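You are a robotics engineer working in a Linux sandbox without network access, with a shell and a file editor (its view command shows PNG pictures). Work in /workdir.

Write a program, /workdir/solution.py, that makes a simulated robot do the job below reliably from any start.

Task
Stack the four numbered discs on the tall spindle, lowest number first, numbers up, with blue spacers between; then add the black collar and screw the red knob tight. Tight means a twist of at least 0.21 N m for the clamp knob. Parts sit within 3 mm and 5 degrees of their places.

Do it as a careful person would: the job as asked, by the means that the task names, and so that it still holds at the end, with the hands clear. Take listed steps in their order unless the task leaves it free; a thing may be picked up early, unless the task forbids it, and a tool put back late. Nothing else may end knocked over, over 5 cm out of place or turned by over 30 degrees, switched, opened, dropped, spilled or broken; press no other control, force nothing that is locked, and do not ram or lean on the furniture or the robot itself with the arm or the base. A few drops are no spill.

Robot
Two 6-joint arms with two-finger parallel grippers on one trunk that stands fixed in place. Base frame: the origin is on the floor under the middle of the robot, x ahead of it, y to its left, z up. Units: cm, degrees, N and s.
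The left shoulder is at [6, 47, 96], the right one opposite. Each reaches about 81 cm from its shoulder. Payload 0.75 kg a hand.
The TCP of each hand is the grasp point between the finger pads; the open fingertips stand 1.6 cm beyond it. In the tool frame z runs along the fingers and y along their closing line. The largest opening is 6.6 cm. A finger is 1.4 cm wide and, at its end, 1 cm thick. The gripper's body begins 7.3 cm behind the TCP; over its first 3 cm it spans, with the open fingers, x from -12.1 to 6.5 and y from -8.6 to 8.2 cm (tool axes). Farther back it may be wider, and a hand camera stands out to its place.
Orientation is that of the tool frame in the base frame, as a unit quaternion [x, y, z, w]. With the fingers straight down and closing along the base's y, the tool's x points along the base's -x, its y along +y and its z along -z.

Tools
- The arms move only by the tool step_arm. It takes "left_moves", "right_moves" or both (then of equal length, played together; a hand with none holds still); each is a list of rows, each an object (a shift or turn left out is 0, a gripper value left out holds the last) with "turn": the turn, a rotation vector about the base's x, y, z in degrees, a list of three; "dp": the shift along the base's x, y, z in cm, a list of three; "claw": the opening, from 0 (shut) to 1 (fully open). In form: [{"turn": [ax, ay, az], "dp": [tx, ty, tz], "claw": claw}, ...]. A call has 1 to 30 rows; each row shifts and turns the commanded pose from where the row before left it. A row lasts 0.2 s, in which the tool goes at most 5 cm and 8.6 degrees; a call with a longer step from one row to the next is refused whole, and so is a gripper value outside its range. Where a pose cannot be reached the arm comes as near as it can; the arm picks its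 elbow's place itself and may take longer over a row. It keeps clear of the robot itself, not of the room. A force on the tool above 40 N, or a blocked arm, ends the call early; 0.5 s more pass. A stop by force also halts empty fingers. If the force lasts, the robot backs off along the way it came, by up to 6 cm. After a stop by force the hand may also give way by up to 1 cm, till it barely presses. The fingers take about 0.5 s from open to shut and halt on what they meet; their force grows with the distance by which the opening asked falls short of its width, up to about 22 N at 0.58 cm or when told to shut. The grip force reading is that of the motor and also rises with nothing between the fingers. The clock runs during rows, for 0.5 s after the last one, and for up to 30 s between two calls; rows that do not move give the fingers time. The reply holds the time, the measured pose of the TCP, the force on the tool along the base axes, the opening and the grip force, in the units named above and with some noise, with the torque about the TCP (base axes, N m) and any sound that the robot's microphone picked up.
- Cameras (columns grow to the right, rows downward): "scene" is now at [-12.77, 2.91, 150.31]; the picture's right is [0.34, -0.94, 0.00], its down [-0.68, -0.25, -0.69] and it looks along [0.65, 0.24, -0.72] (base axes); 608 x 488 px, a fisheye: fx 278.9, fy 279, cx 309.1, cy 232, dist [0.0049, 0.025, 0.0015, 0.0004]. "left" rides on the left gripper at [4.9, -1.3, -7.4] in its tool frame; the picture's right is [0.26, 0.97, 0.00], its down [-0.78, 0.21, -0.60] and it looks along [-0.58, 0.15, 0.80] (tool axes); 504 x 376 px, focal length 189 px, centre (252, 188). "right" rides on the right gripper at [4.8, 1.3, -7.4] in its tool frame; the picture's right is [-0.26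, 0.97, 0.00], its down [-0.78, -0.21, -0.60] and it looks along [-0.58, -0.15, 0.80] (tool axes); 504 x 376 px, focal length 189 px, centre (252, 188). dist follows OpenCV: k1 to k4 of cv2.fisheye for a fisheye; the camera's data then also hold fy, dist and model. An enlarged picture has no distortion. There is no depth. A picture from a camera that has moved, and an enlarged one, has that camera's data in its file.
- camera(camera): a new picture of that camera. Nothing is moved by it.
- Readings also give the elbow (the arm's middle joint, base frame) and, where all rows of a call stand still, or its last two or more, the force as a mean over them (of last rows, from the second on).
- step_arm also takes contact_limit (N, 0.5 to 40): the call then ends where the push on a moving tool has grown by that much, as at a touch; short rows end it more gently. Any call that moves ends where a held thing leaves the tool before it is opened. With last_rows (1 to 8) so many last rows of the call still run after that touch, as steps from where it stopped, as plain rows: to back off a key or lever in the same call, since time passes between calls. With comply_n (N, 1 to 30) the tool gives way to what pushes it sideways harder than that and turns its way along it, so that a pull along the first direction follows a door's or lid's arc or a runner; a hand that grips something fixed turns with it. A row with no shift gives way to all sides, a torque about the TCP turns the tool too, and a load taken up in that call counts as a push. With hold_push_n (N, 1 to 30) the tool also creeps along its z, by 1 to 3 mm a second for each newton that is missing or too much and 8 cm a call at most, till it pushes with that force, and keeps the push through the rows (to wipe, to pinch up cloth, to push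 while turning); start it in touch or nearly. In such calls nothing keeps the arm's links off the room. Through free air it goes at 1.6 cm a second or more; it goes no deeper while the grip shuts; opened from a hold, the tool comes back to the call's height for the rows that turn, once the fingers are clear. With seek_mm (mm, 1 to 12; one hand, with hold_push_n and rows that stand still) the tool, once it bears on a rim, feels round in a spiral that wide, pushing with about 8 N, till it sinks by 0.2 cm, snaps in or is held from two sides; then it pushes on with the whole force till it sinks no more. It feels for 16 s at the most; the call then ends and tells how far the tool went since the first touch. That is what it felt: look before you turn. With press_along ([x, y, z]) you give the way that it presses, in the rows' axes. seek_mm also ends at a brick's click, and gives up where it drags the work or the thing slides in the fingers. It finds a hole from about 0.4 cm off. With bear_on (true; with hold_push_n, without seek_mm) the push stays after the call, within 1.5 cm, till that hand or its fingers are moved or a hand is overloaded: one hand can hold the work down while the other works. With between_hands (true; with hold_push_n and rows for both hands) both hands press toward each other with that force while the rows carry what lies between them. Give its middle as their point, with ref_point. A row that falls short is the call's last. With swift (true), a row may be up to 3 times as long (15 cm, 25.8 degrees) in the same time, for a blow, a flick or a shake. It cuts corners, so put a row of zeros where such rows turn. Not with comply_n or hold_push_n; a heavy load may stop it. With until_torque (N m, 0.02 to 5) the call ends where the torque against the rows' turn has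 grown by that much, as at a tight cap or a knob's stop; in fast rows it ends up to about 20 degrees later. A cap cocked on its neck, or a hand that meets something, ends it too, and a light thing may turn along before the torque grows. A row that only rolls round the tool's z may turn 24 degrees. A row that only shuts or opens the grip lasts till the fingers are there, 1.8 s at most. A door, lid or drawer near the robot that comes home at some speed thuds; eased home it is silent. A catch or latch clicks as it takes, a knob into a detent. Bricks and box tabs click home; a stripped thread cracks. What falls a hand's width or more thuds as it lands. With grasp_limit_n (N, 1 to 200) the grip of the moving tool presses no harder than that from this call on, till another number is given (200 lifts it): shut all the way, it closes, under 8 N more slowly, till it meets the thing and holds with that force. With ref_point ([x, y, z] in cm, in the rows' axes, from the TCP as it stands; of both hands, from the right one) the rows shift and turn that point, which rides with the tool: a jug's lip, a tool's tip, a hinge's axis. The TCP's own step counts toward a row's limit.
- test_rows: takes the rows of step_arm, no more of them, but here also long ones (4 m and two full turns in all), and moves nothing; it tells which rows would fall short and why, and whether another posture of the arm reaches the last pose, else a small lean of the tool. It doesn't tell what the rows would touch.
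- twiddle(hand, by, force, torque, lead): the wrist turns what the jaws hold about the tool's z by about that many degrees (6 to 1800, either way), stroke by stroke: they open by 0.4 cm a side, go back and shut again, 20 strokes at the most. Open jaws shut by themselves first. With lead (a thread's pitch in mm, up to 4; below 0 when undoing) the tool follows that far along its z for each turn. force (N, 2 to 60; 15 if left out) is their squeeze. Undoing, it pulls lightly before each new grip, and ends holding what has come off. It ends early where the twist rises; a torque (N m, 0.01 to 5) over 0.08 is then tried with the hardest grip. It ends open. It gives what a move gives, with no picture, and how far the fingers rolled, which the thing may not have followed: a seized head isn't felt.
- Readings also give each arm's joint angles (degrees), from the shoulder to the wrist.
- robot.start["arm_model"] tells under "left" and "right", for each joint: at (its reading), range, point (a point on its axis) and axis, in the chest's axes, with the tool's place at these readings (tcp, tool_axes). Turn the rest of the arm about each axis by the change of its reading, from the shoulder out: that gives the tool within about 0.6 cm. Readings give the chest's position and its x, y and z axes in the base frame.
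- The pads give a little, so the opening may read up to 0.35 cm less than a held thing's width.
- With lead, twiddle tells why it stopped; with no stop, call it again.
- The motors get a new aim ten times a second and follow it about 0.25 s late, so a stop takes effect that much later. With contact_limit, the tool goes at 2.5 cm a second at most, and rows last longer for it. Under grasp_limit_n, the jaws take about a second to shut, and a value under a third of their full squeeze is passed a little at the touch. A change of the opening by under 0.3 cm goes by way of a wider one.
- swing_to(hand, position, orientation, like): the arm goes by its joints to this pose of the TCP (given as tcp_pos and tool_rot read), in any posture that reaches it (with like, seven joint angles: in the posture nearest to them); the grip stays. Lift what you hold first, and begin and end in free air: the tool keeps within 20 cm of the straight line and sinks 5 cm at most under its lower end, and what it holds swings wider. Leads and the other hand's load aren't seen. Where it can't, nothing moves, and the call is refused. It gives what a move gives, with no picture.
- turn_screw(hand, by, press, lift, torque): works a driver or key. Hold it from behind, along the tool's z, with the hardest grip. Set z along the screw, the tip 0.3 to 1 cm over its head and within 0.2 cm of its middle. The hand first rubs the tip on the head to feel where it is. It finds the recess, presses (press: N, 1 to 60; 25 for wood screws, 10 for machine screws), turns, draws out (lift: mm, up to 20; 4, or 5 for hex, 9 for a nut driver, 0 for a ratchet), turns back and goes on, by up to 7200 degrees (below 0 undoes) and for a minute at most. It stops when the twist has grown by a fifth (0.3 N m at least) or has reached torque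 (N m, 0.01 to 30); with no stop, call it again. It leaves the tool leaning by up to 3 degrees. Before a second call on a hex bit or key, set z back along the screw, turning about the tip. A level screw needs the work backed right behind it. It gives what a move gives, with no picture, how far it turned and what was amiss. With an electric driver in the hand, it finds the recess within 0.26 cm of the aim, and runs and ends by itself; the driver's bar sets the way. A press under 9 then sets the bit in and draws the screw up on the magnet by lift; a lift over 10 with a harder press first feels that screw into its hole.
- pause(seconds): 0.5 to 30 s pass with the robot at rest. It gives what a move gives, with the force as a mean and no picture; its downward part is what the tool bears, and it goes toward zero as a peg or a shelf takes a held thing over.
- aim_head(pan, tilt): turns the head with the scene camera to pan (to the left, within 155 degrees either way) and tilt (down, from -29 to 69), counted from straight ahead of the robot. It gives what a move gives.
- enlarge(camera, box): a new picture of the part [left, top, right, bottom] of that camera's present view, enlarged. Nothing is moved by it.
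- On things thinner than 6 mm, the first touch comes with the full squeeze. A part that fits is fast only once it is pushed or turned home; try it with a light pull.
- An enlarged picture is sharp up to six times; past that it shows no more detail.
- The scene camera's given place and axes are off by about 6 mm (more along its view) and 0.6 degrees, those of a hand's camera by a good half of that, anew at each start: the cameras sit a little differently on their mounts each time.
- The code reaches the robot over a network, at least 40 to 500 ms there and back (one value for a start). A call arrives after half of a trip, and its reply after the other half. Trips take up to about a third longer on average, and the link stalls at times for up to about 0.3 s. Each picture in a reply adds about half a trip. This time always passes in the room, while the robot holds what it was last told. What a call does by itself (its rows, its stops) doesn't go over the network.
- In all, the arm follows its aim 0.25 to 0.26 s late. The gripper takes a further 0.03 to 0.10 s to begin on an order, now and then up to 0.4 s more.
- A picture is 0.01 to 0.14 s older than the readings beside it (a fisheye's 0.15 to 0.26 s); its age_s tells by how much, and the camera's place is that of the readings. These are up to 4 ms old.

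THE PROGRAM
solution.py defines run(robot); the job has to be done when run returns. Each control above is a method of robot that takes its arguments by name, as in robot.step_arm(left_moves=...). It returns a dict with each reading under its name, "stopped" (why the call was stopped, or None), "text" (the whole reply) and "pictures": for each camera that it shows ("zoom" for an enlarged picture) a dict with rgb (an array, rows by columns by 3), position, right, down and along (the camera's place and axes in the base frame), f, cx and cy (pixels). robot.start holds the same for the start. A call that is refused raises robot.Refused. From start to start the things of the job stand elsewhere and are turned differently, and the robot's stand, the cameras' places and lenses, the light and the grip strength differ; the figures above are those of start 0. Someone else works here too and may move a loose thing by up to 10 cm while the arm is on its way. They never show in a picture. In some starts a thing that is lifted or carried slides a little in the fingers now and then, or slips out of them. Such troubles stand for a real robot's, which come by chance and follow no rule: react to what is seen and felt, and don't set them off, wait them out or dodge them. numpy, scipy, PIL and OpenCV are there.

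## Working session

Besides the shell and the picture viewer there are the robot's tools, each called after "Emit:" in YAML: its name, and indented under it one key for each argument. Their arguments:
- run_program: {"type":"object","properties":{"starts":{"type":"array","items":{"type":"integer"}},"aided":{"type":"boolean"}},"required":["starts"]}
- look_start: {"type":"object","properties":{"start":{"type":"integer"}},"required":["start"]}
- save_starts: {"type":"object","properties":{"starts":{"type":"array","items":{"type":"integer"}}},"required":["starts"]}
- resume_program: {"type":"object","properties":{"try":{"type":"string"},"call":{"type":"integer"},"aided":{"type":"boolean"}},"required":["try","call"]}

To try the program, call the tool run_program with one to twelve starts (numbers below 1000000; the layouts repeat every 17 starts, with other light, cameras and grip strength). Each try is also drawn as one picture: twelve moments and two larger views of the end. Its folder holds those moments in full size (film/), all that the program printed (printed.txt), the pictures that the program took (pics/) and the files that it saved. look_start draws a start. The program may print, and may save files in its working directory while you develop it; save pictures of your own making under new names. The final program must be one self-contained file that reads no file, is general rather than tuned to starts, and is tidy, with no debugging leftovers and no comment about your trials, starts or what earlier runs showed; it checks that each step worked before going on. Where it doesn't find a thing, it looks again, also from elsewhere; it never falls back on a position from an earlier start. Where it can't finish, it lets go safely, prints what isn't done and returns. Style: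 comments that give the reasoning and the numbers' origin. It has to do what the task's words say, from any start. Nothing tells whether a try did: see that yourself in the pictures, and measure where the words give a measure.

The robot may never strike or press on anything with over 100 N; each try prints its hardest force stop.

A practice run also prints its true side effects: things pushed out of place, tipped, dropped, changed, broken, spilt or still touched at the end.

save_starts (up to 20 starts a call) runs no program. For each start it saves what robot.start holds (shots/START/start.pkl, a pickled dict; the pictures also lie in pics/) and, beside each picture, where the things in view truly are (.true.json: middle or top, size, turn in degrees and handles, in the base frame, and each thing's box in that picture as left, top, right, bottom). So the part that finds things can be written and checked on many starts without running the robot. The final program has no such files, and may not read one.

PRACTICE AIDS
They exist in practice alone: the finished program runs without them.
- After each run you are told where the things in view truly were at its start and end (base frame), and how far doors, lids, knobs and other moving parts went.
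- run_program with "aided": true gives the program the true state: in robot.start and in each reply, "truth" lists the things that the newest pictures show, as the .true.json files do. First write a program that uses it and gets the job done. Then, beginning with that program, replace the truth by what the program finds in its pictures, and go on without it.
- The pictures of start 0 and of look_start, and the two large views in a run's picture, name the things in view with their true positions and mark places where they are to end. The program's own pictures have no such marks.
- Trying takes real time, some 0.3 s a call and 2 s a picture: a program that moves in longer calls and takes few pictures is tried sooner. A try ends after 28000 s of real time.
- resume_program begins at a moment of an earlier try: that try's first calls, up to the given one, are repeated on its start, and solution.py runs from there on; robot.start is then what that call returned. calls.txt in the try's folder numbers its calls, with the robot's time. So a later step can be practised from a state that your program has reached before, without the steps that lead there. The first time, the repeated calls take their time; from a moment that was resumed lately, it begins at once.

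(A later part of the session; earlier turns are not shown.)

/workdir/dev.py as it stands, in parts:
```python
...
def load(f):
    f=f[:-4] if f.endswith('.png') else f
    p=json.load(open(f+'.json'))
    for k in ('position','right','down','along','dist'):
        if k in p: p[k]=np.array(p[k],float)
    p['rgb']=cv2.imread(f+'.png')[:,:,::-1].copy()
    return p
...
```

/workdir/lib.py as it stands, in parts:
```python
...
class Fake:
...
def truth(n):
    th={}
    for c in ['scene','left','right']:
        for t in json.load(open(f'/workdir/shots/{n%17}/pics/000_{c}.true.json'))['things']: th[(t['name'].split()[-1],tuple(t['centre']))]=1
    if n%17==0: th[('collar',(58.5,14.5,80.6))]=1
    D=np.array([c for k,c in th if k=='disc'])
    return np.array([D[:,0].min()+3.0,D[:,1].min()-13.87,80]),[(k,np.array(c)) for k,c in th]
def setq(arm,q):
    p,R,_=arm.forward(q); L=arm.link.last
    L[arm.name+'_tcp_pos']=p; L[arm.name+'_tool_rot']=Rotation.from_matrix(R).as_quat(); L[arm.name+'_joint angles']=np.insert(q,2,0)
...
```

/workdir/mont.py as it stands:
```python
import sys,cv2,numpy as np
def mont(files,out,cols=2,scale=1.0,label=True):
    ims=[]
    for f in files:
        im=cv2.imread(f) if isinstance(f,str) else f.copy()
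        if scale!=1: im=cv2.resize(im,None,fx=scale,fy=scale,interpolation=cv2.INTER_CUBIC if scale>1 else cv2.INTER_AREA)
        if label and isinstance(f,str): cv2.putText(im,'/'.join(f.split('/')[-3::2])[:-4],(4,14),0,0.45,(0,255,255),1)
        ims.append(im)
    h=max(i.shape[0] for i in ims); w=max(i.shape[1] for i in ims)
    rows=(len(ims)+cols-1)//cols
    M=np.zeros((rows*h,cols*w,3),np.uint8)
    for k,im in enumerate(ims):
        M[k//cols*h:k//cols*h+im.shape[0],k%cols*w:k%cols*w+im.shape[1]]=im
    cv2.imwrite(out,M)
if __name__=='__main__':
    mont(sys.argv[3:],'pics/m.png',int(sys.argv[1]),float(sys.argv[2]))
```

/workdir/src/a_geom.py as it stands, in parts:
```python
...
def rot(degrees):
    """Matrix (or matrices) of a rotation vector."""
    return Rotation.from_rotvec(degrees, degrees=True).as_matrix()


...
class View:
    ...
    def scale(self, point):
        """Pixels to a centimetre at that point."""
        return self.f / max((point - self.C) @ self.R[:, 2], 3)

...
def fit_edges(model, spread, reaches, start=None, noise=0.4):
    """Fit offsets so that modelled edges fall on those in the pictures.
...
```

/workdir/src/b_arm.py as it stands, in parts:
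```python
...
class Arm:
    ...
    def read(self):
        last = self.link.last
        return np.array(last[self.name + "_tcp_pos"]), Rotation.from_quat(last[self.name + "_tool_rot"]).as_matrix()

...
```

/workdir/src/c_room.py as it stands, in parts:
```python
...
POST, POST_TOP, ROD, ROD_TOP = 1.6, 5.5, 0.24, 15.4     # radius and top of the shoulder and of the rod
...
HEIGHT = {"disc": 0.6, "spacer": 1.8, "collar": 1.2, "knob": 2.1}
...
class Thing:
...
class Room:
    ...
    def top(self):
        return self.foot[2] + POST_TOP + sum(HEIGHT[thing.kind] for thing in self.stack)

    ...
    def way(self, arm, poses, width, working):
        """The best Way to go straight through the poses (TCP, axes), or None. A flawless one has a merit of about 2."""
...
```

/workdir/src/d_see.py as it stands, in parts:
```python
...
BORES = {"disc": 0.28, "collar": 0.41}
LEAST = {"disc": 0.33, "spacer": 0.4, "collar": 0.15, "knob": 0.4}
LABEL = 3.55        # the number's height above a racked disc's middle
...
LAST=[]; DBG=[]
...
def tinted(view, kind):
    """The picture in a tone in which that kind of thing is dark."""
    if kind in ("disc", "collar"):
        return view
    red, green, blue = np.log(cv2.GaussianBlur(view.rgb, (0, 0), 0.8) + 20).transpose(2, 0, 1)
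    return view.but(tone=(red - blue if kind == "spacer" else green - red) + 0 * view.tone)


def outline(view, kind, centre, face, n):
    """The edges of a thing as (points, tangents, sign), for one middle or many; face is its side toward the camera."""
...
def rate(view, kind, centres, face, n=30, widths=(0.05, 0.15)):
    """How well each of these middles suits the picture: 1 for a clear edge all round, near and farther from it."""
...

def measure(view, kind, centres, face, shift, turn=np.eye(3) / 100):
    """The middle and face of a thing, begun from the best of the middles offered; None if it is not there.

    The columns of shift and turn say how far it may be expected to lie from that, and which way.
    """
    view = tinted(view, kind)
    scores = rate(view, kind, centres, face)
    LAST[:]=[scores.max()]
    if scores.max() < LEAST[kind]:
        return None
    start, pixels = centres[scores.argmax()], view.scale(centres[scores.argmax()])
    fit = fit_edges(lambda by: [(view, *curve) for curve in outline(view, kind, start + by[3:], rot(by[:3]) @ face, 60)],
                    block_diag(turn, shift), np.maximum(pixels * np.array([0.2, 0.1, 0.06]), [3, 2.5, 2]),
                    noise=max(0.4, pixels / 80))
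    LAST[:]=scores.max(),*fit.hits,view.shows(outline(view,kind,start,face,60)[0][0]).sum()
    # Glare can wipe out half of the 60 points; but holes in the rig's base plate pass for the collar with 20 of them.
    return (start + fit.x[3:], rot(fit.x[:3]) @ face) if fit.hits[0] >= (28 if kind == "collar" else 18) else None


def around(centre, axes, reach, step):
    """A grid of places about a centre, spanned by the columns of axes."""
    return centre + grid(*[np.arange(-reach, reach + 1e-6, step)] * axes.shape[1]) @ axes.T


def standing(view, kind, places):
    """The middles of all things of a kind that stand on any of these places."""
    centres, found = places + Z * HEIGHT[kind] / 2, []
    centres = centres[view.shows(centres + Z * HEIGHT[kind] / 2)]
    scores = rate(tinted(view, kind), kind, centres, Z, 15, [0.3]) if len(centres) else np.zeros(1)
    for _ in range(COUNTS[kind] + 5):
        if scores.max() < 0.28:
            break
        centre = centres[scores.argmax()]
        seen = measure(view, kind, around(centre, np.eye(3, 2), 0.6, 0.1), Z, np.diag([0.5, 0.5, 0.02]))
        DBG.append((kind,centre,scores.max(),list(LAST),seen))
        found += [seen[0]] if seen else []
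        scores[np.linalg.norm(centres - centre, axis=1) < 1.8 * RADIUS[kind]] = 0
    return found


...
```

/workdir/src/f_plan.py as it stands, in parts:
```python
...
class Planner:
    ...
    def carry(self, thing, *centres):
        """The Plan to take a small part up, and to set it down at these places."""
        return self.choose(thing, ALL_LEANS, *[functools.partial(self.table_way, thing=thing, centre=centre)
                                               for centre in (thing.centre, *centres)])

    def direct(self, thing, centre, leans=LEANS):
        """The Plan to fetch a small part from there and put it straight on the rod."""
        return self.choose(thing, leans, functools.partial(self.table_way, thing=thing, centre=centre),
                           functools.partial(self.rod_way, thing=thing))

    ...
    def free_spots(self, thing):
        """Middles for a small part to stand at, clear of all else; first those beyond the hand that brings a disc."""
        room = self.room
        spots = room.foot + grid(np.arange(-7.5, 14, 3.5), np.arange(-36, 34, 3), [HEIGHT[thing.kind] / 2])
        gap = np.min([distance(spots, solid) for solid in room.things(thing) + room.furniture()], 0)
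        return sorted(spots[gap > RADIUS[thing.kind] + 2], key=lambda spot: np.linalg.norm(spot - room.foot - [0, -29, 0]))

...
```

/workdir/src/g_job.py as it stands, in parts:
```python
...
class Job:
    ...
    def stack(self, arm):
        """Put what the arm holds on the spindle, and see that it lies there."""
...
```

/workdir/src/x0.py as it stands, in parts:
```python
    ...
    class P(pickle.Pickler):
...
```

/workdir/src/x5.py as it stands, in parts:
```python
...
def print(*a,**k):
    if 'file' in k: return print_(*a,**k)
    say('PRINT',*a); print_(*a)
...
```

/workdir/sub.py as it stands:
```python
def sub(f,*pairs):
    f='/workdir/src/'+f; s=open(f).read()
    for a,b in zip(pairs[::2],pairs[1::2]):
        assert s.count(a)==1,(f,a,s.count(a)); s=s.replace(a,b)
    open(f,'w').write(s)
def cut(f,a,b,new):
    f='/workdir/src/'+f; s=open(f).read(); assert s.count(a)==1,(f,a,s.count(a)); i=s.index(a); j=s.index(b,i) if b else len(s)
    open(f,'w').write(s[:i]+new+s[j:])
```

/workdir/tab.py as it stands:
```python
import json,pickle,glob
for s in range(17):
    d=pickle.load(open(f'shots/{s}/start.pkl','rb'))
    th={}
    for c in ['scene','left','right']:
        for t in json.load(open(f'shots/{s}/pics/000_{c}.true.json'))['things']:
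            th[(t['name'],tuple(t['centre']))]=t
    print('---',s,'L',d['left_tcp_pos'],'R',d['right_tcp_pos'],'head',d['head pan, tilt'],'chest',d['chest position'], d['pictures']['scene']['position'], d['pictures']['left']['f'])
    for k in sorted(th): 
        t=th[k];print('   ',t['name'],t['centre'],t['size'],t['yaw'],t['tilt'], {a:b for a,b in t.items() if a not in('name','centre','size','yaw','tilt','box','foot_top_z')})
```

View /workdir/pics/m.png

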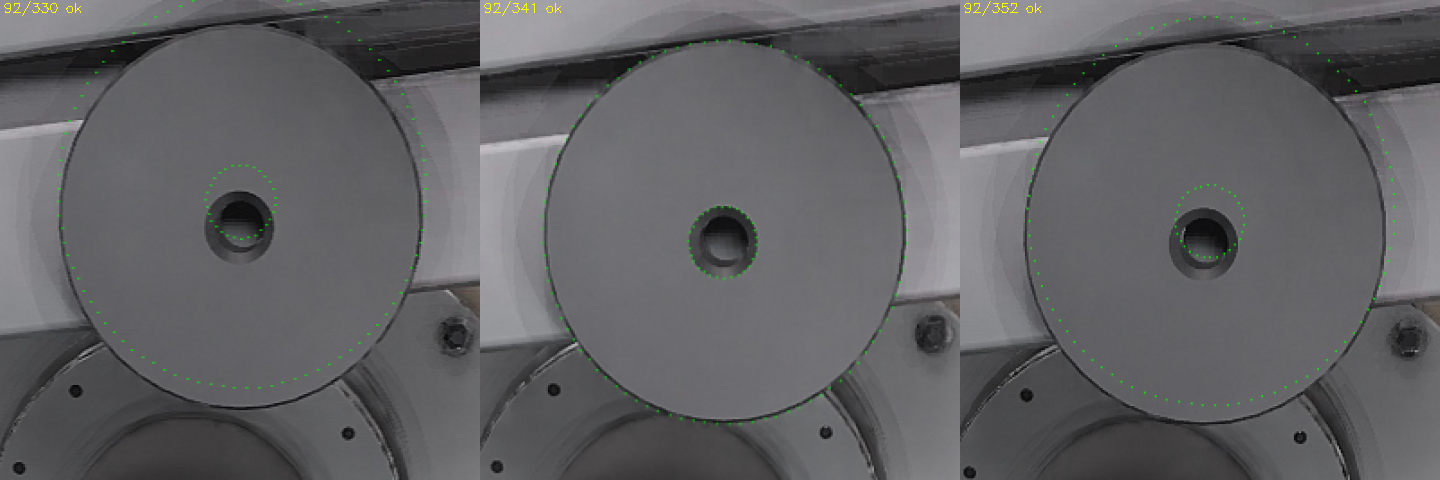

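```bash
cd /workdir && cat > e.py <<'E'
from sub import *
cut('d_see.py','def measure(view','def around(','''def measure(view, kind, centres, face, shift, turn=np.eye(3) / 100):
    """The middle and face of a thing, begun from the best of the middles offered; None if it is not there.

    The columns of shift and turn say how far it may be expected to lie from that, and which way.
    """
    view = tinted(view, kind)
    scores, fits = rate(view, kind, centres, face), []
    LAST[:]=[scores.max()]
    # A slot or a shadow can draw the best score aside, so the runners-up are tried unless the outline is plain.
    while len(fits) < 5 and scores.max() > LEAST[kind] and not any(hits > 40 for hits, _, _ in fits):
        start = centres[scores.argmax()]
        pixels = view.scale(start)
        fit = fit_edges(lambda by: [(view, *curve) for curve in outline(view, kind, start + by[3:], rot(by[:3]) @ face, 60)],
                        block_diag(turn, shift), np.maximum(pixels * np.array([0.2, 0.1, 0.06]), [3, 2.5, 2]),
                        noise=max(0.4, pixels / 80))
        fits.append((fit.hits[0], start + fit.x[3:], rot(fit.x[:3]) @ face))
        scores[np.linalg.norm(centres - start, axis=1) < 0.15] = 0
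    hits, centre, face = max(fits, key=lambda fit: fit[0], default=(0, None, None))
    LAST.append(hits); LAST.append(len(fits))
    # Glare can wipe out half of the 60 points; but holes in the rig's base plate pass for the collar with 20 of them.
    return (centre, face) if hits >= (28 if kind == "collar" else 18) else None


''')
E
python3 e.py; time python3 p10.py
```

```text
('collar', 'hand-held', True) 37 acc 37 score [0.3  0.35 0.4 ] hits [29. 39. 43.] err [0.13 0.14 0.23]
('collar', 'hand-table', False) 1 acc 0 score [0.25] hits [4.] err []
('collar', 'hand-table', True) 124 acc 124 score [0.26 0.27 0.27] hits [30. 32. 32.] err [0.14 0.15 0.15]
('collar', 'scene-stack', False) 44 acc 0 score [0.19 0.2  0.2 ] hits [8. 8. 8.] err []
('collar', 'scene-stack', True) 31 acc 31 score [0.59 0.6  0.62] hits [44. 44. 46.] err [0.17 0.2  0.2 ]
('disc', 'scene-held', False) 1 acc 1 score [0.82] hits [40.] err []
('disc', 'scene-held', True) 137 acc 137 score [0.75 0.75 0.76] hits [29. 37. 38.] err [0.21 0.27 0.38]
('disc', 'scene-stack', False) 8 acc 0 score [0.27 0.27 0.28] hits [0. 0. 0.] err []
('disc', 'scene-stack', True) 138 acc 138 score [0.6  0.6  0.62] hits [41. 43. 44.] err [0.18 0.19 0.22]
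('knob', 'hand-held', True) 44 acc 44 score [0.58 0.73 0.73] hits [37. 41. 41.] err [0.18 0.18 0.18]
('knob', 'hand-table', False) 4 acc 1 score [0.09 0.14 0.81] hits [ 0.  0. 42.] err []
('knob', 'hand-table', True) 121 acc 121 score [0.64 0.67 0.78] hits [35. 36. 38.] err [0.2  0.23 0.27]
('knob', 'scene-stack', False) 34 acc 0 score [0.01 0.01 0.01] hits [0. 0. 0.] err []
('knob', 'scene-stack', True) 30 acc 30 score [0.75 0.77 0.77] hits [34. 35. 35.] err [0.12 0.12 0.14]
('spacer', 'hand-held', True) 109 acc 109 score [0.73 0.74 0.74] hits [44. 45. 47.] err [0.16 0.17 0.18]
('spacer', 'hand-table', False) 6 acc 0 score [0.06 0.09 0.12] hits [0. 0. 0.] err []
('spacer', 'hand-table', True) 335 acc 335 score [0.49 0.55 0.56] hits [37. 38. 38.] err [0.19 0.22 0.34]
('spacer', 'scene-stack', False) 115 acc 0 score [0.04 0.04 0.05] hits [0. 0. 0.] err []
('spacer', 'scene-stack', True) 104 acc 104 score [0.58 0.58 0.59] hits [38. 38. 39.] err [0.19 0.21 0.22]
6
real	5m5.683s
user	4m57.869s
sys	0m0.744s
```

View /workdir/pics/m.png

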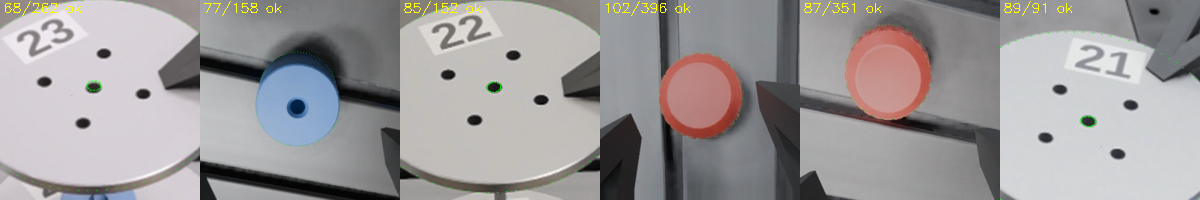

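```bash
cd /workdir && cat p7.py; cat t3.py
```

```text
exec(open('lib.py').read())
def pic(path):
    d=json.load(open(path+'.json')); d['rgb']=cv2.imread(path+'.png')[:,:,::-1]; return d
if __name__=='__main__':
  for n in (17,18,19,20,21,22,23,7,25,26,30,32):
    S,L,Q=survey_data(n)
    room=Room(fake(n)); F=Finder(room); room.foot=np.array([40.,-10,80]); room.loose=[Thing('disc',c,0) for c in room.foot+RACKS]
    v=View(L[1][2]['pictures']['zoom']); sh=find_shift(v,room); room.foot+=sh
    for d in room.loose: d.centre+=sh
    fit=locate(View(L[2][2]['pictures']['zoom']),room,SCENE_SPREAD)
    S,T=truth(n); T=[(k,c) for k,c in T if k!='disc']
    zs=[View(r['pictures']['zoom']).moved(fit.x) for c,a,r in L if c=='enlarge' and a['camera']=='scene']
    DBG.clear(); t=time.time()
    for v in zs[1:]: F.search(v,COUNTS)
    good=[];bad=[];nb=0
    for kind,centre,sc,last,seen in DBG:
        k,c=min(T,key=lambda t:np.linalg.norm(t[1]-S-centre+room.foot)); e=np.linalg.norm(c-S-centre+room.foot)
        d=f'{kind[:2]} {sc:.2f} {last[0]:.2f} {last[1:]}'.replace('np.int64','').replace('(','').replace(')','')
        if k==kind and e<1.5: good.append(d) if kind=='collar' and not seen or kind=="collar" else 0
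        elif seen: bad.append(d+str((centre-room.foot)[:2].round()))
        else: nb+=1
    print(n,good,'BAD',bad,nb,F.missing(),'%.1f'%(time.time()-t))
exec(open('lib.py').read())
for n,kind in ((6,'collar'),(15,'knob'),(10,'knob'),(2,'collar'),(7,'collar'))[int(sys.argv[1])::2]:
    job=Job(Fake(pickle.load(open(f'/workdir/shots/{n}/start.pkl','rb')))); room=job.room; P=job.planner; S,T=truth(n); room.foot=S
    for a in(room.left,room.right): setq(a,np.array([0.0,-50,120,0,100,0]))
    discs=[Thing('disc',S+RACKS[i],0) for i in(2,1,0,3)]
    th=[Thing(k,c) for k,c in T if k==kind][0]; print(n,kind,th.centre-S)
    for k in (0,1,3,4):
        room.loose=discs[k:]+[th]; room.stack=[Thing('disc',S+(POST_TOP+.3+2.4*j)*Z) for j in range(k)]; s=''
        for arm in(room.right,room.left):
            s+=' '+arm.name[0]
            for lean in(-45,-30,-15,0,15,30,45):
                suppose(th,lean); w=P.table_way(arm,th,th.centre); s+=' %4.1f/%4.1f'%(w.gap,w.merit) if w else '     -    '
        print(k,s)
```

```bash
cd /workdir && time python3 p7.py 2>&1 | cut -c1-260
```

```text
17 [] BAD [] 31 ['collar'] 23.8
18 ['co 0.71 0.71 [50, 1]', 'co 0.49 0.51 [29, 5]'] BAD [] 32 [] 20.6
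19 [] BAD [] 26 ['collar'] 17.8
20 ['co 0.67 0.70 [38, 5]', 'co 0.74 0.76 [52, 1]', 'co 0.74 0.77 [50, 1]'] BAD [] 23 [] 18.1
21 ['co 0.85 0.88 [48, 1]', 'co 0.85 0.86 [49, 1]'] BAD [] 35 [] 19.5
22 ['co 0.92 0.90 [58, 1]', 'co 0.89 0.89 [56, 1]', 'co 0.86 0.90 [56, 1]'] BAD [] 26 [] 17.4
23 [] BAD [] 27 ['collar'] 19.7
7 ['co 0.75 0.67 [32, 5]', 'co 0.72 0.65 [35, 5]'] BAD [] 30 [] 38.1
25 ['co 0.55 0.55 [41, 1]', 'co 0.51 0.56 [40, 5]', 'co 0.49 0.55 [40, 5]'] BAD ['co 0.41 0.33 [28, 5][ 19. -12.]'] 25 [] 39.8
26 ['co 0.45 0.57 [51, 1]', 'co 0.46 0.56 [51, 1]', 'co 0.47 0.53 [50, 1]'] BAD [] 31 [] 42.7
30 ['co 0.88 0.85 [54, 1]', 'co 0.86 0.84 [54, 1]', 'co 0.87 0.85 [54, 1]'] BAD [] 30 [] 36.6
32 ['co 0.72 0.69 [49, 1]', 'co 0.71 0.68 [51, 1]'] BAD [] 27 ['knob'] 31.3
real	6m0.742s
user	5m35.755s
sys	0m4.448s
```

```bash
cd /workdir && cat > e.py <<'E'
from sub import *
sub('d_see.py','def measure(view, kind, centres, face, shift, turn=np.eye(3) / 100):','def measure(view, kind, centres, face, shift, turn=np.eye(3) / 100, starts=5):',
'while len(fits) < 5 and','while len(fits) < starts and',
'Z, np.diag([0.5, 0.5, 0.02]))\n        DBG','Z, np.diag([0.5, 0.5, 0.02]), starts=1)\n        DBG',
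'''LEAST = {"disc": 0.33''','''# The least rating at which a thing is looked at closer: between those of pictures with it and without it. In glare the
# collar's face is as grey as the table.
LEAST = {"disc": 0.33''')
E
python3 e.py; (time python3 p7.py 2>&1 | cut -c1-260) > o1.txt 2>&1 &
cd /workdir; cat > t4.py <<'E'
exec(open('lib.py').read())
def pl(p): return p and f'{p.arm.name[0]}{p.lean} m{p.merit:.1f} g{p.way.gap:.1f} e{p.way.q[2]:.0f}'
n,kind=int(sys.argv[1]),sys.argv[2]
job=Job(Fake(pickle.load(open(f'/workdir/shots/{n}/start.pkl','rb')))); room=job.room; P=job.planner; S,T=truth(n); room.foot=S
for a in(room.left,room.right): setq(a,np.array([0.0,-50,120,0,100,0]))
th=[Thing(k,c) for k,c in T if k==kind][0]; print(n,kind,S,th.centre-S)
room.loose=[th]; room.stack=[Thing('disc',S+(POST_TOP+.3+2.4*j)*Z) for j in range(4)]
print('carry',pl(P.carry(th)),'direct',pl(P.direct(th,th.centre)))
first=P.carry(th)
for spot in P.free_spots(th):
    if np.linalg.norm(spot-first.arm.shoulder)<69 and np.linalg.norm(spot-room.right.shoulder)<75:
        print((spot-S)[:2],'onward',pl(P.direct(th,spot)),'carry',pl(P.carry(th,spot)),flush=True)
E
time python3 t4.py 15 knob; wait; cat o1.txt
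```

```text
15 knob [ 37.8  -10.57  80.  ] [ 5.2  11.57  1.  ]
carry l30 m-1.8 g0.2 e87 direct None
[-7.5 -3. ] onward None carry l30 m-4.3 g0.2 e87
[-7.5  0. ] onward None carry l30 m-2.3 g0.2 e87
[-7.5  3. ] onward None carry l30 m-1.8 g0.2 e87
[6.5 6. ] onward None carry l30 m-1.8 g0.2 e87
[-7.5  6. ] onward None carry l30 m-1.8 g0.2 e87
[10.  6.] onward None carry l30 m-1.8 g0.2 e87
[3. 9.] onward None carry l30 m-1.8 g0.2 e87
[ 3. 12.] onward None carry l30 m-1.8 g0.2 e87
[ 3. 15.] onward None carry l30 m-1.8 g0.2 e87
[ 3. 18.] onward None carry l30 m-1.8 g0.2 e87
[ 3. 21.] onward None carry l30 m-1.8 g0.2 e87
[ 3. 24.] onward None carry l30 m-1.8 g0.2 e87
[ 3. 27.] onward None carry l30 m-1.8 g0.2 e87
17 [] BAD [] 31 ['collar'] 7.8
18 ['co 0.71 0.71 [50, 1]', 'co 0.49 0.51 [29, 1]'] BAD [] 32 [] 9.7
19 [] BAD [] 26 ['collar'] 7.5
20 ['co 0.67 0.70 [38, 1]', 'co 0.74 0.76 [52, 1]', 'co 0.74 0.77 [50, 1]'] BAD [] 23 [] 7.6
21 ['co 0.85 0.88 [48, 1]', 'co 0.85 0.86 [49, 1]'] BAD [] 35 [] 6.6
22 ['co 0.92 0.90 [58, 1]', 'co 0.89 0.89 [56, 1]', 'co 0.86 0.90 [56, 1]'] BAD [] 26 [] 5.8
23 [] BAD [] 27 ['collar'] 5.5
7 ['co 0.75 0.67 [32, 1]', 'co 0.72 0.65 [35, 1]'] BAD [] 30 [] 5.4
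25 ['co 0.55 0.55 [41, 1]', 'co 0.51 0.56 [40, 1]', 'co 0.49 0.55 [39, 1]'] BAD [] 26 [] 5.9
26 ['co 0.45 0.57 [51, 1]', 'co 0.46 0.56 [51, 1]', 'co 0.47 0.53 [50, 1]'] BAD [] 31 [] 5.2
30 ['co 0.88 0.85 [54, 1]', 'co 0.86 0.84 [54, 1]', 'co 0.87 0.85 [54, 1]'] BAD [] 30 [] 5.1
32 ['co 0.72 0.69 [49, 1]', 'co 0.71 0.68 [51, 1]'] BAD [] 27 ['knob'] 4.8

real	1m48.712s
user	1m46.269s
sys	0m3.812s
real	1m31.080s
user	1m26.421s
sys	0m0.201s
```

```bash
cd /workdir && python3 - <<'E'
s=open('t4.py').read()
s=s.replace("room.loose=[th]; room.stack=[Thing('disc',S+(POST_TOP+.3+2.4*j)*Z) for j in range(4)]","room.loose=[th]\nfor k in (['disc','spacer']*4)[:7]+['collar']*(kind=='knob'): room.stack.append(Thing(k,np.r_[S[:2],room.top()+HEIGHT[k]/2]))")
open('t4.py','w').write(s)
E
(python3 t4.py 7 collar > o1.txt &  python3 t4.py 15 knob; wait; cat o1.txt); python3 tab.py
```

```text
15 knob [ 37.8  -10.57  80.  ] [ 5.2  11.57  1.  ]
carry l30 m-1.8 g0.2 e87 direct l30 m-1.8 g0.2 e87
[-7.5 -3. ] onward r30 m-1.5 g0.5 e131 carry l30 m-4.3 g0.2 e87
[-7.5  0. ] onward r30 m-1.9 g0.1 e87 carry l30 m-2.3 g0.2 e87
[-7.5  3. ] onward r30 m0.1 g0.9 e70 carry l30 m-1.8 g0.2 e87
[6.5 6. ] onward l30 m-1.3 g0.5 e63 carry l30 m-1.8 g0.2 e87
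[-7.5  6. ] onward r30 m0.2 g1.1 e58 carry l30 m-1.8 g0.2 e87
[10.  6.] onward l30 m-1.3 g0.6 e63 carry l30 m-1.8 g0.2 e87
[3. 9.] onward l30 m-1.3 g0.9 e80 carry l30 m-1.8 g0.2 e87
[ 3. 12.] onward l30 m-1.3 g0.9 e86 carry l30 m-1.8 g0.2 e87
[ 3. 15.] onward r15 m-0.1 g1.0 e52 carry l30 m-1.8 g0.2 e87
[ 3. 18.] onward r30 m0.5 g1.6 e60 carry l30 m-1.8 g0.2 e87
[ 3. 21.] onward r30 m-0.5 g1.0 e60 carry l30 m-1.8 g0.2 e87
[ 3. 24.] onward l30 m-1.3 g1.2 e55 carry l30 m-1.8 g0.2 e87
[ 3. 27.] onward l30 m-1.3 g1.0 e112 carry l30 m-1.8 g0.2 e87
7 collar [ 32.8  -15.57  80.  ] [ 1.4  20.67  0.6 ]
carry l0 m1.1 g1.6 e73 direct r15 m-0.0 g0.8 e53
[-7.5  6. ] onward r15 m0.1 g0.6 e81 carry r15 m-0.0 g0.8 e53
[ 3. 21.] onward r15 m0.7 g2.0 e47 carry l0 m1.1 g1.6 e73
[ 3. 33.] onward None carry l0 m1.1 g1.6 e73
--- 0 L [27.39, 22.56, 116.22] R [28.12, -7.35, 110.82] head [20.1, 46.2] chest [0.0, 0.0, 96.0] [-12.77   2.91 150.31] 189.3
    clamp knob [50.2, -23.0, 81.0] [3.2, 3.2, 2.1] 146.0 0 {}
    numbered disc [39.8, 13.3, 85.8] [10.5, 10.5, 0.6] -90.0 90 {}
    numbered disc [39.8, 26.8, 85.8] [10.5, 10.5, 0.6] -90.0 90 {}
    numbered disc [51.8, 13.3, 85.8] [10.5, 10.5, 0.6] -90.0 90 {}
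    numbered disc [51.8, 26.8, 85.8] [10.5, 10.5, 0.6] -90.0 90 {}
    spacer [40.4, -24.7, 80.9] [3.2, 3.2, 1.8] 47.0 0 {}
    spacer [49.9, -6.2, 80.9] [3.2, 3.2, 1.8] -114.0 0 {}
    spacer [50.5, -12.6, 80.9] [3.2, 3.2, 1.8] 120.0 0 {}
--- 1 L [39.68, 46.95, 113.85] R [29.96, -18.85, 114.42] head [-37.6, 44.3] chest [0.02, -0.02, 96.0] [-13.88  -5.25 150.6 ] 189.3
    clamp collar [42.7, -41.7, 80.6] [4.4, 4.4, 1.2] -171.0 0 {}
    clamp knob [39.4, -33.3, 81.0] [3.2, 3.2, 2.1] -138.0 0 {}
    numbered disc [29.8, -6.7, 85.8] [10.5, 10.5, 0.6] -90.0 90 {}
    numbered disc [29.8, 6.8, 85.8] [10.5, 10.5, 0.6] -90.0 90 {}
    numbered disc [41.8, -6.7, 85.8] [10.5, 10.5, 0.6] -90.0 90 {}
    numbered disc [41.8, 6.8, 85.8] [10.5, 10.5, 0.6] -90.0 90 {}
    spacer [28.5, -41.9, 80.9] [3.2, 3.2, 1.8] -90.0 0 {}
    spacer [28.5, -35.7, 80.9] [3.2, 3.2, 1.8] -90.0 0 {}
    spacer [32.7, -30.6, 80.9] [3.2, 3.2, 1.8] 106.0 0 {}
--- 2 L [27.08, 10.48, 110.92] R [26.47, -11.82, 110.96] head [-1.9, 63.5] chest [0.01, 0.02, 96.0] [-14.19  -0.22 148.03] 189.3
    clamp collar [36.7, 3.2, 80.6] [4.4, 4.4, 1.2] 45.0 0 {}
    clamp knob [34.0, -34.4, 81.0] [3.2, 3.2, 2.1] 152.0 0 {}
    numbered disc [29.8, 3.3, 85.8] [10.5, 10.5, 0.6] -90.0 90 {}
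    numbered disc [29.8, 16.8, 85.8] [10.5, 10.5, 0.6] -90.0 90 {}
    numbered disc [41.8, 3.3, 85.8] [10.5, 10.5, 0.6] -90.0 90 {}
    numbered disc [41.8, 16.8, 85.8] [10.5, 10.5, 0.6] -90.0 90 {}
    spacer [28.5, -31.9, 80.9] [3.2, 3.2, 1.8] -90.0 0 {}
    spacer [28.5, -25.7, 80.9] [3.2, 3.2, 1.8] -90.0 0 {}
    spacer [28.7, -17.3, 80.9] [3.2, 3.2, 1.8] 99.0 0 {}
--- 3 L [26.32, 12.17, 110.92] R [25.89, -12.95, 114.77] head [2.6, 54.0] chest [0.0, 0.0, 96.0] [-13.05   0.35 149.22] 189.3
    clamp collar [53.4, -29.3, 80.6] [4.4, 4.4, 1.2] 59.0 0 {}
    clamp knob [37.7, -12.7, 81.0] [3.2, 3.2, 2.1] 172.0 0 {}
    numbered disc [39.8, -1.7, 85.8] [10.5, 10.5, 0.6] -90.0 90 {}
    numbered disc [39.8, 11.8, 85.8] [10.5, 10.5, 0.6] -90.0 90 {}
    numbered disc [51.8, -1.7, 85.8] [10.5, 10.5, 0.6] -90.0 90 {}
    numbered disc [51.8, 11.8, 85.8] [10.5, 10.5, 0.6] -90.0 90 {}
    spacer [37.3, -45.3, 80.9] [3.2, 3.2, 1.8] -31.0 0 {}
    spacer [37.4, -34.6, 80.9] [3.2, 3.2, 1.8] -178.0 0 {}
    spacer [38.5, -24.5, 80.9] [3.2, 3.2, 1.8] -90.0 0 {}
--- 4 L [28.01, 7.55, 110.81] R [32.65, -26.14, 111.06] head [-1.4, 42.8] chest [-0.01, -0.01, 95.98] [-11.96  -0.21 150.82] 189.3
    clamp collar [49.6, -18.0, 80.6] [4.4, 4.4, 1.2] 120.0 0 {}
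    clamp knob [45.3, -33.1, 81.0] [3.2, 3.2, 2.1] 26.0 0 {}
    numbered disc [39.8, -6.7, 85.8] [10.5, 10.5, 0.6] -90.0 90 {}
    numbered disc [39.8, 6.8, 85.8] [10.5, 10.5, 0.6] -90.0 90 {}
    numbered disc [51.8, -6.7, 85.8] [10.5, 10.5, 0.6] -90.0 90 {}
    numbered disc [51.8, 6.8, 85.8] [10.5, 10.5, 0.6] -90.0 90 {}
    spacer [38.5, -41.9, 80.9] [3.2, 3.2, 1.8] -90.0 0 {}
    spacer [38.5, -35.7, 80.9] [3.2, 3.2, 1.8] -90.0 0 {}
    spacer [38.6, -31.0, 80.9] [3.2, 3.2, 1.8] -90.0 0 {}
--- 5 L [26.92, 10.85, 110.91] R [29.49, -19.67, 114.17] head [17.3, 43.0] chest [0.02, 0.0, 96.02] [-12.38   2.6  150.79] 189.3
    clamp collar [60.4, -25.2, 80.6] [4.4, 4.4, 1.2] -88.0 0 {}
    clamp knob [58.7, -33.4, 81.0] [3.2, 3.2, 2.1] 175.0 0 {}
    numbered disc [44.8, -1.7, 85.8] [10.5, 10.5, 0.6] -90.0 90 {}
    numbered disc [44.8, 11.8, 85.8] [10.5, 10.5, 0.6] -90.0 90 {}
    numbered disc [56.8, -1.7, 85.8] [10.5, 10.5, 0.6] -90.0 90 {}
    numbered disc [56.8, 11.8, 85.8] [10.5, 10.5, 0.6] -90.0 90 {}
    spacer [43.5, -36.9, 80.9] [3.2, 3.2, 1.8] -90.0 0 {}
    spacer [43.5, -30.7, 80.9] [3.2, 3.2, 1.8] -90.0 0 {}
    spacer [43.5, -24.5, 80.9] [3.2, 3.2, 1.8] -90.0 0 {}
--- 6 L [27.29, 10.01, 110.86] R [26.94, -10.88, 110.9] head [-23.2, 51.0] chest [0.01, -0.0, 95.99] [-13.36  -3.15 149.63] 189.3
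    clamp collar [45.0, 0.0, 80.6] [4.4, 4.4, 1.2] 57.0 0 {}
    clamp knob [56.1, -37.6, 81.0] [3.2, 3.2, 2.1] -119.0 0 {}
    numbered disc [39.8, 3.3, 85.8] [10.5, 10.5, 0.6] -90.0 90 {}
    numbered disc [39.8, 16.8, 85.8] [10.5, 10.5, 0.6] -90.0 90 {}
    numbered disc [51.8, 3.3, 85.8] [10.5, 10.5, 0.6] -90.0 90 {}
    numbered disc [51.8, 16.8, 85.8] [10.5, 10.5, 0.6] -90.0 90 {}
    spacer [37.4, -38.3, 80.9] [3.2, 3.2, 1.8] -126.0 0 {}
    spacer [38.5, -25.7, 80.9] [3.2, 3.2, 1.8] -90.0 0 {}
    spacer [38.5, -19.5, 80.9] [3.2, 3.2, 1.8] -90.0 0 {}
--- 7 L [27.21, 10.21, 110.94] R [25.81, -13.23, 110.92] head [7.2, 61.4] chest [-0.0, 0.0, 95.99] [-13.97   0.85 148.28] 189.3
    clamp collar [34.2, 5.1, 80.6] [4.4, 4.4, 1.2] 22.0 0 {}
    clamp knob [40.4, -19.1, 81.0] [3.2, 3.2, 2.1] -17.0 0 {}
    numbered disc [29.8, -1.7, 85.8] [10.5, 10.5, 0.6] -90.0 90 {}
    numbered disc [29.8, 11.8, 85.8] [10.5, 10.5, 0.6] -90.0 90 {}
    numbered disc [41.8, -1.7, 85.8] [10.5, 10.5, 0.6] -90.0 90 {}
    numbered disc [41.8, 11.8, 85.8] [10.5, 10.5, 0.6] -90.0 90 {}
    spacer [26.9, -29.2, 80.9] [3.2, 3.2, 1.8] -95.0 0 {}
    spacer [27.1, -38.5, 80.9] [3.2, 3.2, 1.8] -12.0 0 {}
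    spacer [28.5, -24.5, 80.9] [3.2, 3.2, 1.8] -90.0 0 {}
--- 8 L [27.53, 9.18, 113.04] R [26.49, -11.72, 110.94] head [-17.2, 66.6] chest [-0.0, 0.0, 96.0] [-14.88  -1.81 147.69] 189.3
    clamp collar [57.6, -7.4, 80.6] [4.4, 4.4, 1.2] 163.0 0 {}
    clamp knob [56.5, -17.7, 81.0] [3.2, 3.2, 2.1] 176.0 0 {}
    numbered disc [34.8, -1.7, 85.8] [10.5, 10.5, 0.6] -90.0 90 {}
    numbered disc [34.8, 11.8, 85.8] [10.5, 10.5, 0.6] -90.0 90 {}
    numbered disc [46.8, -1.7, 85.8] [10.5, 10.5, 0.6] -90.0 90 {}
    numbered disc [46.8, 11.8, 85.8] [10.5, 10.5, 0.6] -90.0 90 {}
    spacer [33.5, -24.5, 80.9] [3.2, 3.2, 1.8] -90.0 0 {}
    spacer [33.6, -32.7, 80.9] [3.2, 3.2, 1.8] -90.0 0 {}
    spacer [45.6, -47.2, 80.9] [3.2, 3.2, 1.8] -132.0 0 {}
--- 9 L [27.5, 9.31, 110.91] R [27.22, -10.04, 110.86] head [0.9, 62.7] chest [-0.03, 0.01, 95.99] [-1.4080e+01  1.1000e-01  1.4814e+02] 189.3
    clamp collar [51.0, -19.6, 80.6] [4.4, 4.4, 1.2] 173.0 0 {}
    clamp knob [48.3, -11.7, 81.0] [3.2, 3.2, 2.1] 18.0 0 {}
    numbered disc [34.8, -1.7, 85.8] [10.5, 10.5, 0.6] -90.0 90 {}
    numbered disc [34.8, 11.8, 85.8] [10.5, 10.5, 0.6] -90.0 90 {}
    numbered disc [46.8, -1.7, 85.8] [10.5, 10.5, 0.6] -90.0 90 {}
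    numbered disc [46.8, 11.8, 85.8] [10.5, 10.5, 0.6] -90.0 90 {}
    spacer [33.6, -43.3, 80.9] [3.2, 3.2, 1.8] -118.0 0 {}
    spacer [35.3, -25.9, 80.9] [3.2, 3.2, 1.8] -115.0 0 {}
    spacer [35.8, -31.7, 80.9] [3.2, 3.2, 1.8] -98.0 0 {}
--- 10 L [33.19, 29.56, 111.03] R [28.84, -3.27, 110.64] head [11.2, 48.2] chest [-0.01, -0.02, 95.99] [-12.61   1.6  150.02] 189.3
    clamp collar [43.3, -14.5, 80.6] [4.4, 4.4, 1.2] 94.0 0 {}
    clamp knob [41.0, 5.1, 81.0] [3.2, 3.2, 2.1] -23.0 0 {}
    numbered disc [34.8, 8.3, 85.8] [10.5, 10.5, 0.6] -90.0 90 {}
    numbered disc [34.8, 21.8, 85.8] [10.5, 10.5, 0.6] -90.0 90 {}
    numbered disc [46.8, 8.3, 85.8] [10.5, 10.5, 0.6] -90.0 90 {}
    numbered disc [46.8, 21.8, 85.8] [10.5, 10.5, 0.6] -90.0 90 {}
    spacer [33.5, -14.5, 80.9] [3.2, 3.2, 1.8] -90.0 0 {}
    spacer [36.0, -22.5, 80.9] [3.2, 3.2, 1.8] 60.0 0 {}
    spacer [44.7, -35.4, 80.9] [3.2, 3.2, 1.8] 133.0 0 {}
--- 11 L [28.41, 5.89, 110.84] R [33.16, -25.55, 111.0] head [-27.5, 51.4] chest [-0.0, 0.01, 96.0] [-13.66  -3.66 149.57] 189.3
    clamp collar [41.6, -41.4, 80.6] [4.4, 4.4, 1.2] 54.0 0 {}
    clamp knob [25.0, -20.8, 81.0] [3.2, 3.2, 2.1] 73.0 0 {}
    numbered disc [29.8, -6.7, 85.8] [10.5, 10.5, 0.6] -90.0 90 {}
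    numbered disc [29.8, 6.8, 85.8] [10.5, 10.5, 0.6] -90.0 90 {}
    numbered disc [41.8, -6.7, 85.8] [10.5, 10.5, 0.6] -90.0 90 {}
    numbered disc [41.8, 6.8, 85.8] [10.5, 10.5, 0.6] -90.0 90 {}
    spacer [27.1, -46.8, 80.9] [3.2, 3.2, 1.8] -175.0 0 {}
    spacer [28.5, -35.7, 80.9] [3.2, 3.2, 1.8] -90.0 0 {}
    spacer [28.5, -29.5, 80.9] [3.2, 3.2, 1.8] -90.0 0 {}
--- 12 L [28.72, 4.36, 110.82] R [33.28, -25.37, 111.04] head [-13.8, 53.5] chest [0.0, 0.0, 96.0] [-13.21  -1.83 149.28] 189.3
    clamp collar [44.9, -36.5, 80.6] [4.4, 4.4, 1.2] -24.0 0 {}
    clamp knob [36.5, -46.0, 81.0] [3.2, 3.2, 2.1] -125.0 0 {}
    numbered disc [29.8, -6.7, 85.8] [10.5, 10.5, 0.6] -90.0 90 {}
    numbered disc [29.8, 6.8, 85.8] [10.5, 10.5, 0.6] -90.0 90 {}
    numbered disc [41.8, -6.7, 85.8] [10.5, 10.5, 0.6] -90.0 90 {}
    numbered disc [41.8, 6.8, 85.8] [10.5, 10.5, 0.6] -90.0 90 {}
    spacer [26.7, -43.5, 80.9] [3.2, 3.2, 1.8] -91.0 0 {}
    spacer [28.5, -35.7, 80.9] [3.2, 3.2, 1.8] -90.0 0 {}
    spacer [28.5, -29.5, 80.9] [3.2, 3.2, 1.8] -90.0 0 {}
--- 13 L [26.07, 12.76, 110.9] R [25.97, -12.88, 110.97] head [7.0, 44.6] chest [-0.01, -0.01, 96.0] [-12.19   1.05 150.55] 189.3
    clamp collar [53.7, -19.1, 80.6] [4.4, 4.4, 1.2] -74.0 0 {}
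    clamp knob [52.6, -35.6, 81.0] [3.2, 3.2, 2.1] -35.0 0 {}
    numbered disc [44.8, 3.3, 85.8] [10.5, 10.5, 0.6] -90.0 90 {}
    numbered disc [44.8, 16.8, 85.8] [10.5, 10.5, 0.6] -90.0 90 {}
    numbered disc [56.8, 3.3, 85.8] [10.5, 10.5, 0.6] -90.0 90 {}
    numbered disc [56.8, 16.8, 85.8] [10.5, 10.5, 0.6] -90.0 90 {}
    spacer [43.5, -25.7, 80.9] [3.2, 3.2, 1.8] -90.0 0 {}
    spacer [43.5, -19.5, 80.9] [3.2, 3.2, 1.8] -90.0 0 {}
    spacer [45.4, -33.8, 80.9] [3.2, 3.2, 1.8] 146.0 0 {}
--- 14 L [30.54, 18.09, 110.94] R [28.22, -6.7, 110.89] head [19.2, 51.7] chest [0.0, -0.0, 95.98] [-13.24   2.6  149.52] 189.3
    clamp collar [36.1, -30.7, 80.6] [4.4, 4.4, 1.2] 117.0 0 {}
    clamp knob [40.7, -6.8, 81.0] [3.2, 3.2, 2.1] 32.0 0 {}
    numbered disc [29.8, 8.3, 85.8] [10.5, 10.5, 0.6] -90.0 90 {}
    numbered disc [29.8, 21.8, 85.8] [10.5, 10.5, 0.6] -90.0 90 {}
    numbered disc [41.8, 8.3, 85.8] [10.5, 10.5, 0.6] -90.0 90 {}
    numbered disc [41.8, 21.8, 85.8] [10.5, 10.5, 0.6] -90.0 90 {}
    spacer [28.4, -34.1, 80.9] [3.2, 3.2, 1.8] 133.0 0 {}
    spacer [28.5, -20.7, 80.9] [3.2, 3.2, 1.8] -90.0 0 {}
    spacer [28.7, -15.6, 80.9] [3.2, 3.2, 1.8] -92.0 0 {}
--- 15 L [26.23, 12.46, 110.91] R [27.04, -10.53, 110.92] head [-20.1, 40.9] chest [-0.01, -0.0, 95.99] [-12.36  -3.05 151.11] 189.3
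    clamp collar [57.4, -9.3, 80.6] [4.4, 4.4, 1.2] -77.0 0 {}
    clamp knob [43.0, 1.0, 81.0] [3.2, 3.2, 2.1] 62.0 0 {}
    numbered disc [34.8, 3.3, 85.8] [10.5, 10.5, 0.6] -90.0 90 {}
    numbered disc [34.8, 16.8, 85.8] [10.5, 10.5, 0.6] -90.0 90 {}
    numbered disc [46.8, 3.3, 85.8] [10.5, 10.5, 0.6] -90.0 90 {}
    numbered disc [46.8, 16.8, 85.8] [10.5, 10.5, 0.6] -90.0 90 {}
    spacer [31.4, -41.4, 80.9] [3.2, 3.2, 1.8] -88.0 0 {}
    spacer [33.5, -25.7, 80.9] [3.2, 3.2, 1.8] -90.0 0 {}
    spacer [33.5, -19.5, 80.9] [3.2, 3.2, 1.8] -90.0 0 {}
--- 16 L [28.0, 7.54, 110.83] R [30.35, -18.29, 110.93] head [-11.3, 35.2] chest [-0.0, 0.0, 96.0] [-11.61  -1.82 152.01] 189.3
    clamp collar [40.3, 1.3, 80.6] [4.4, 4.4, 1.2] 135.0 0 {}
    clamp knob [43.6, -39.4, 81.0] [3.2, 3.2, 2.1] 86.0 0 {}
    numbered disc [34.8, -1.7, 85.8] [10.5, 10.5, 0.6] -90.0 90 {}
    numbered disc [34.8, 11.8, 85.8] [10.5, 10.5, 0.6] -90.0 90 {}
    numbered disc [46.8, -1.7, 85.8] [10.5, 10.5, 0.6] -90.0 90 {}
    numbered disc [46.8, 11.8, 85.8] [10.5, 10.5, 0.6] -90.0 90 {}
    spacer [33.3, -35.0, 80.9] [3.2, 3.2, 1.8] 96.0 0 {}
    spacer [33.5, -24.5, 80.9] [3.2, 3.2, 1.8] -90.0 0 {}
    spacer [34.6, -46.8, 80.9] [3.2, 3.2, 1.8] 105.0 0 {}
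```

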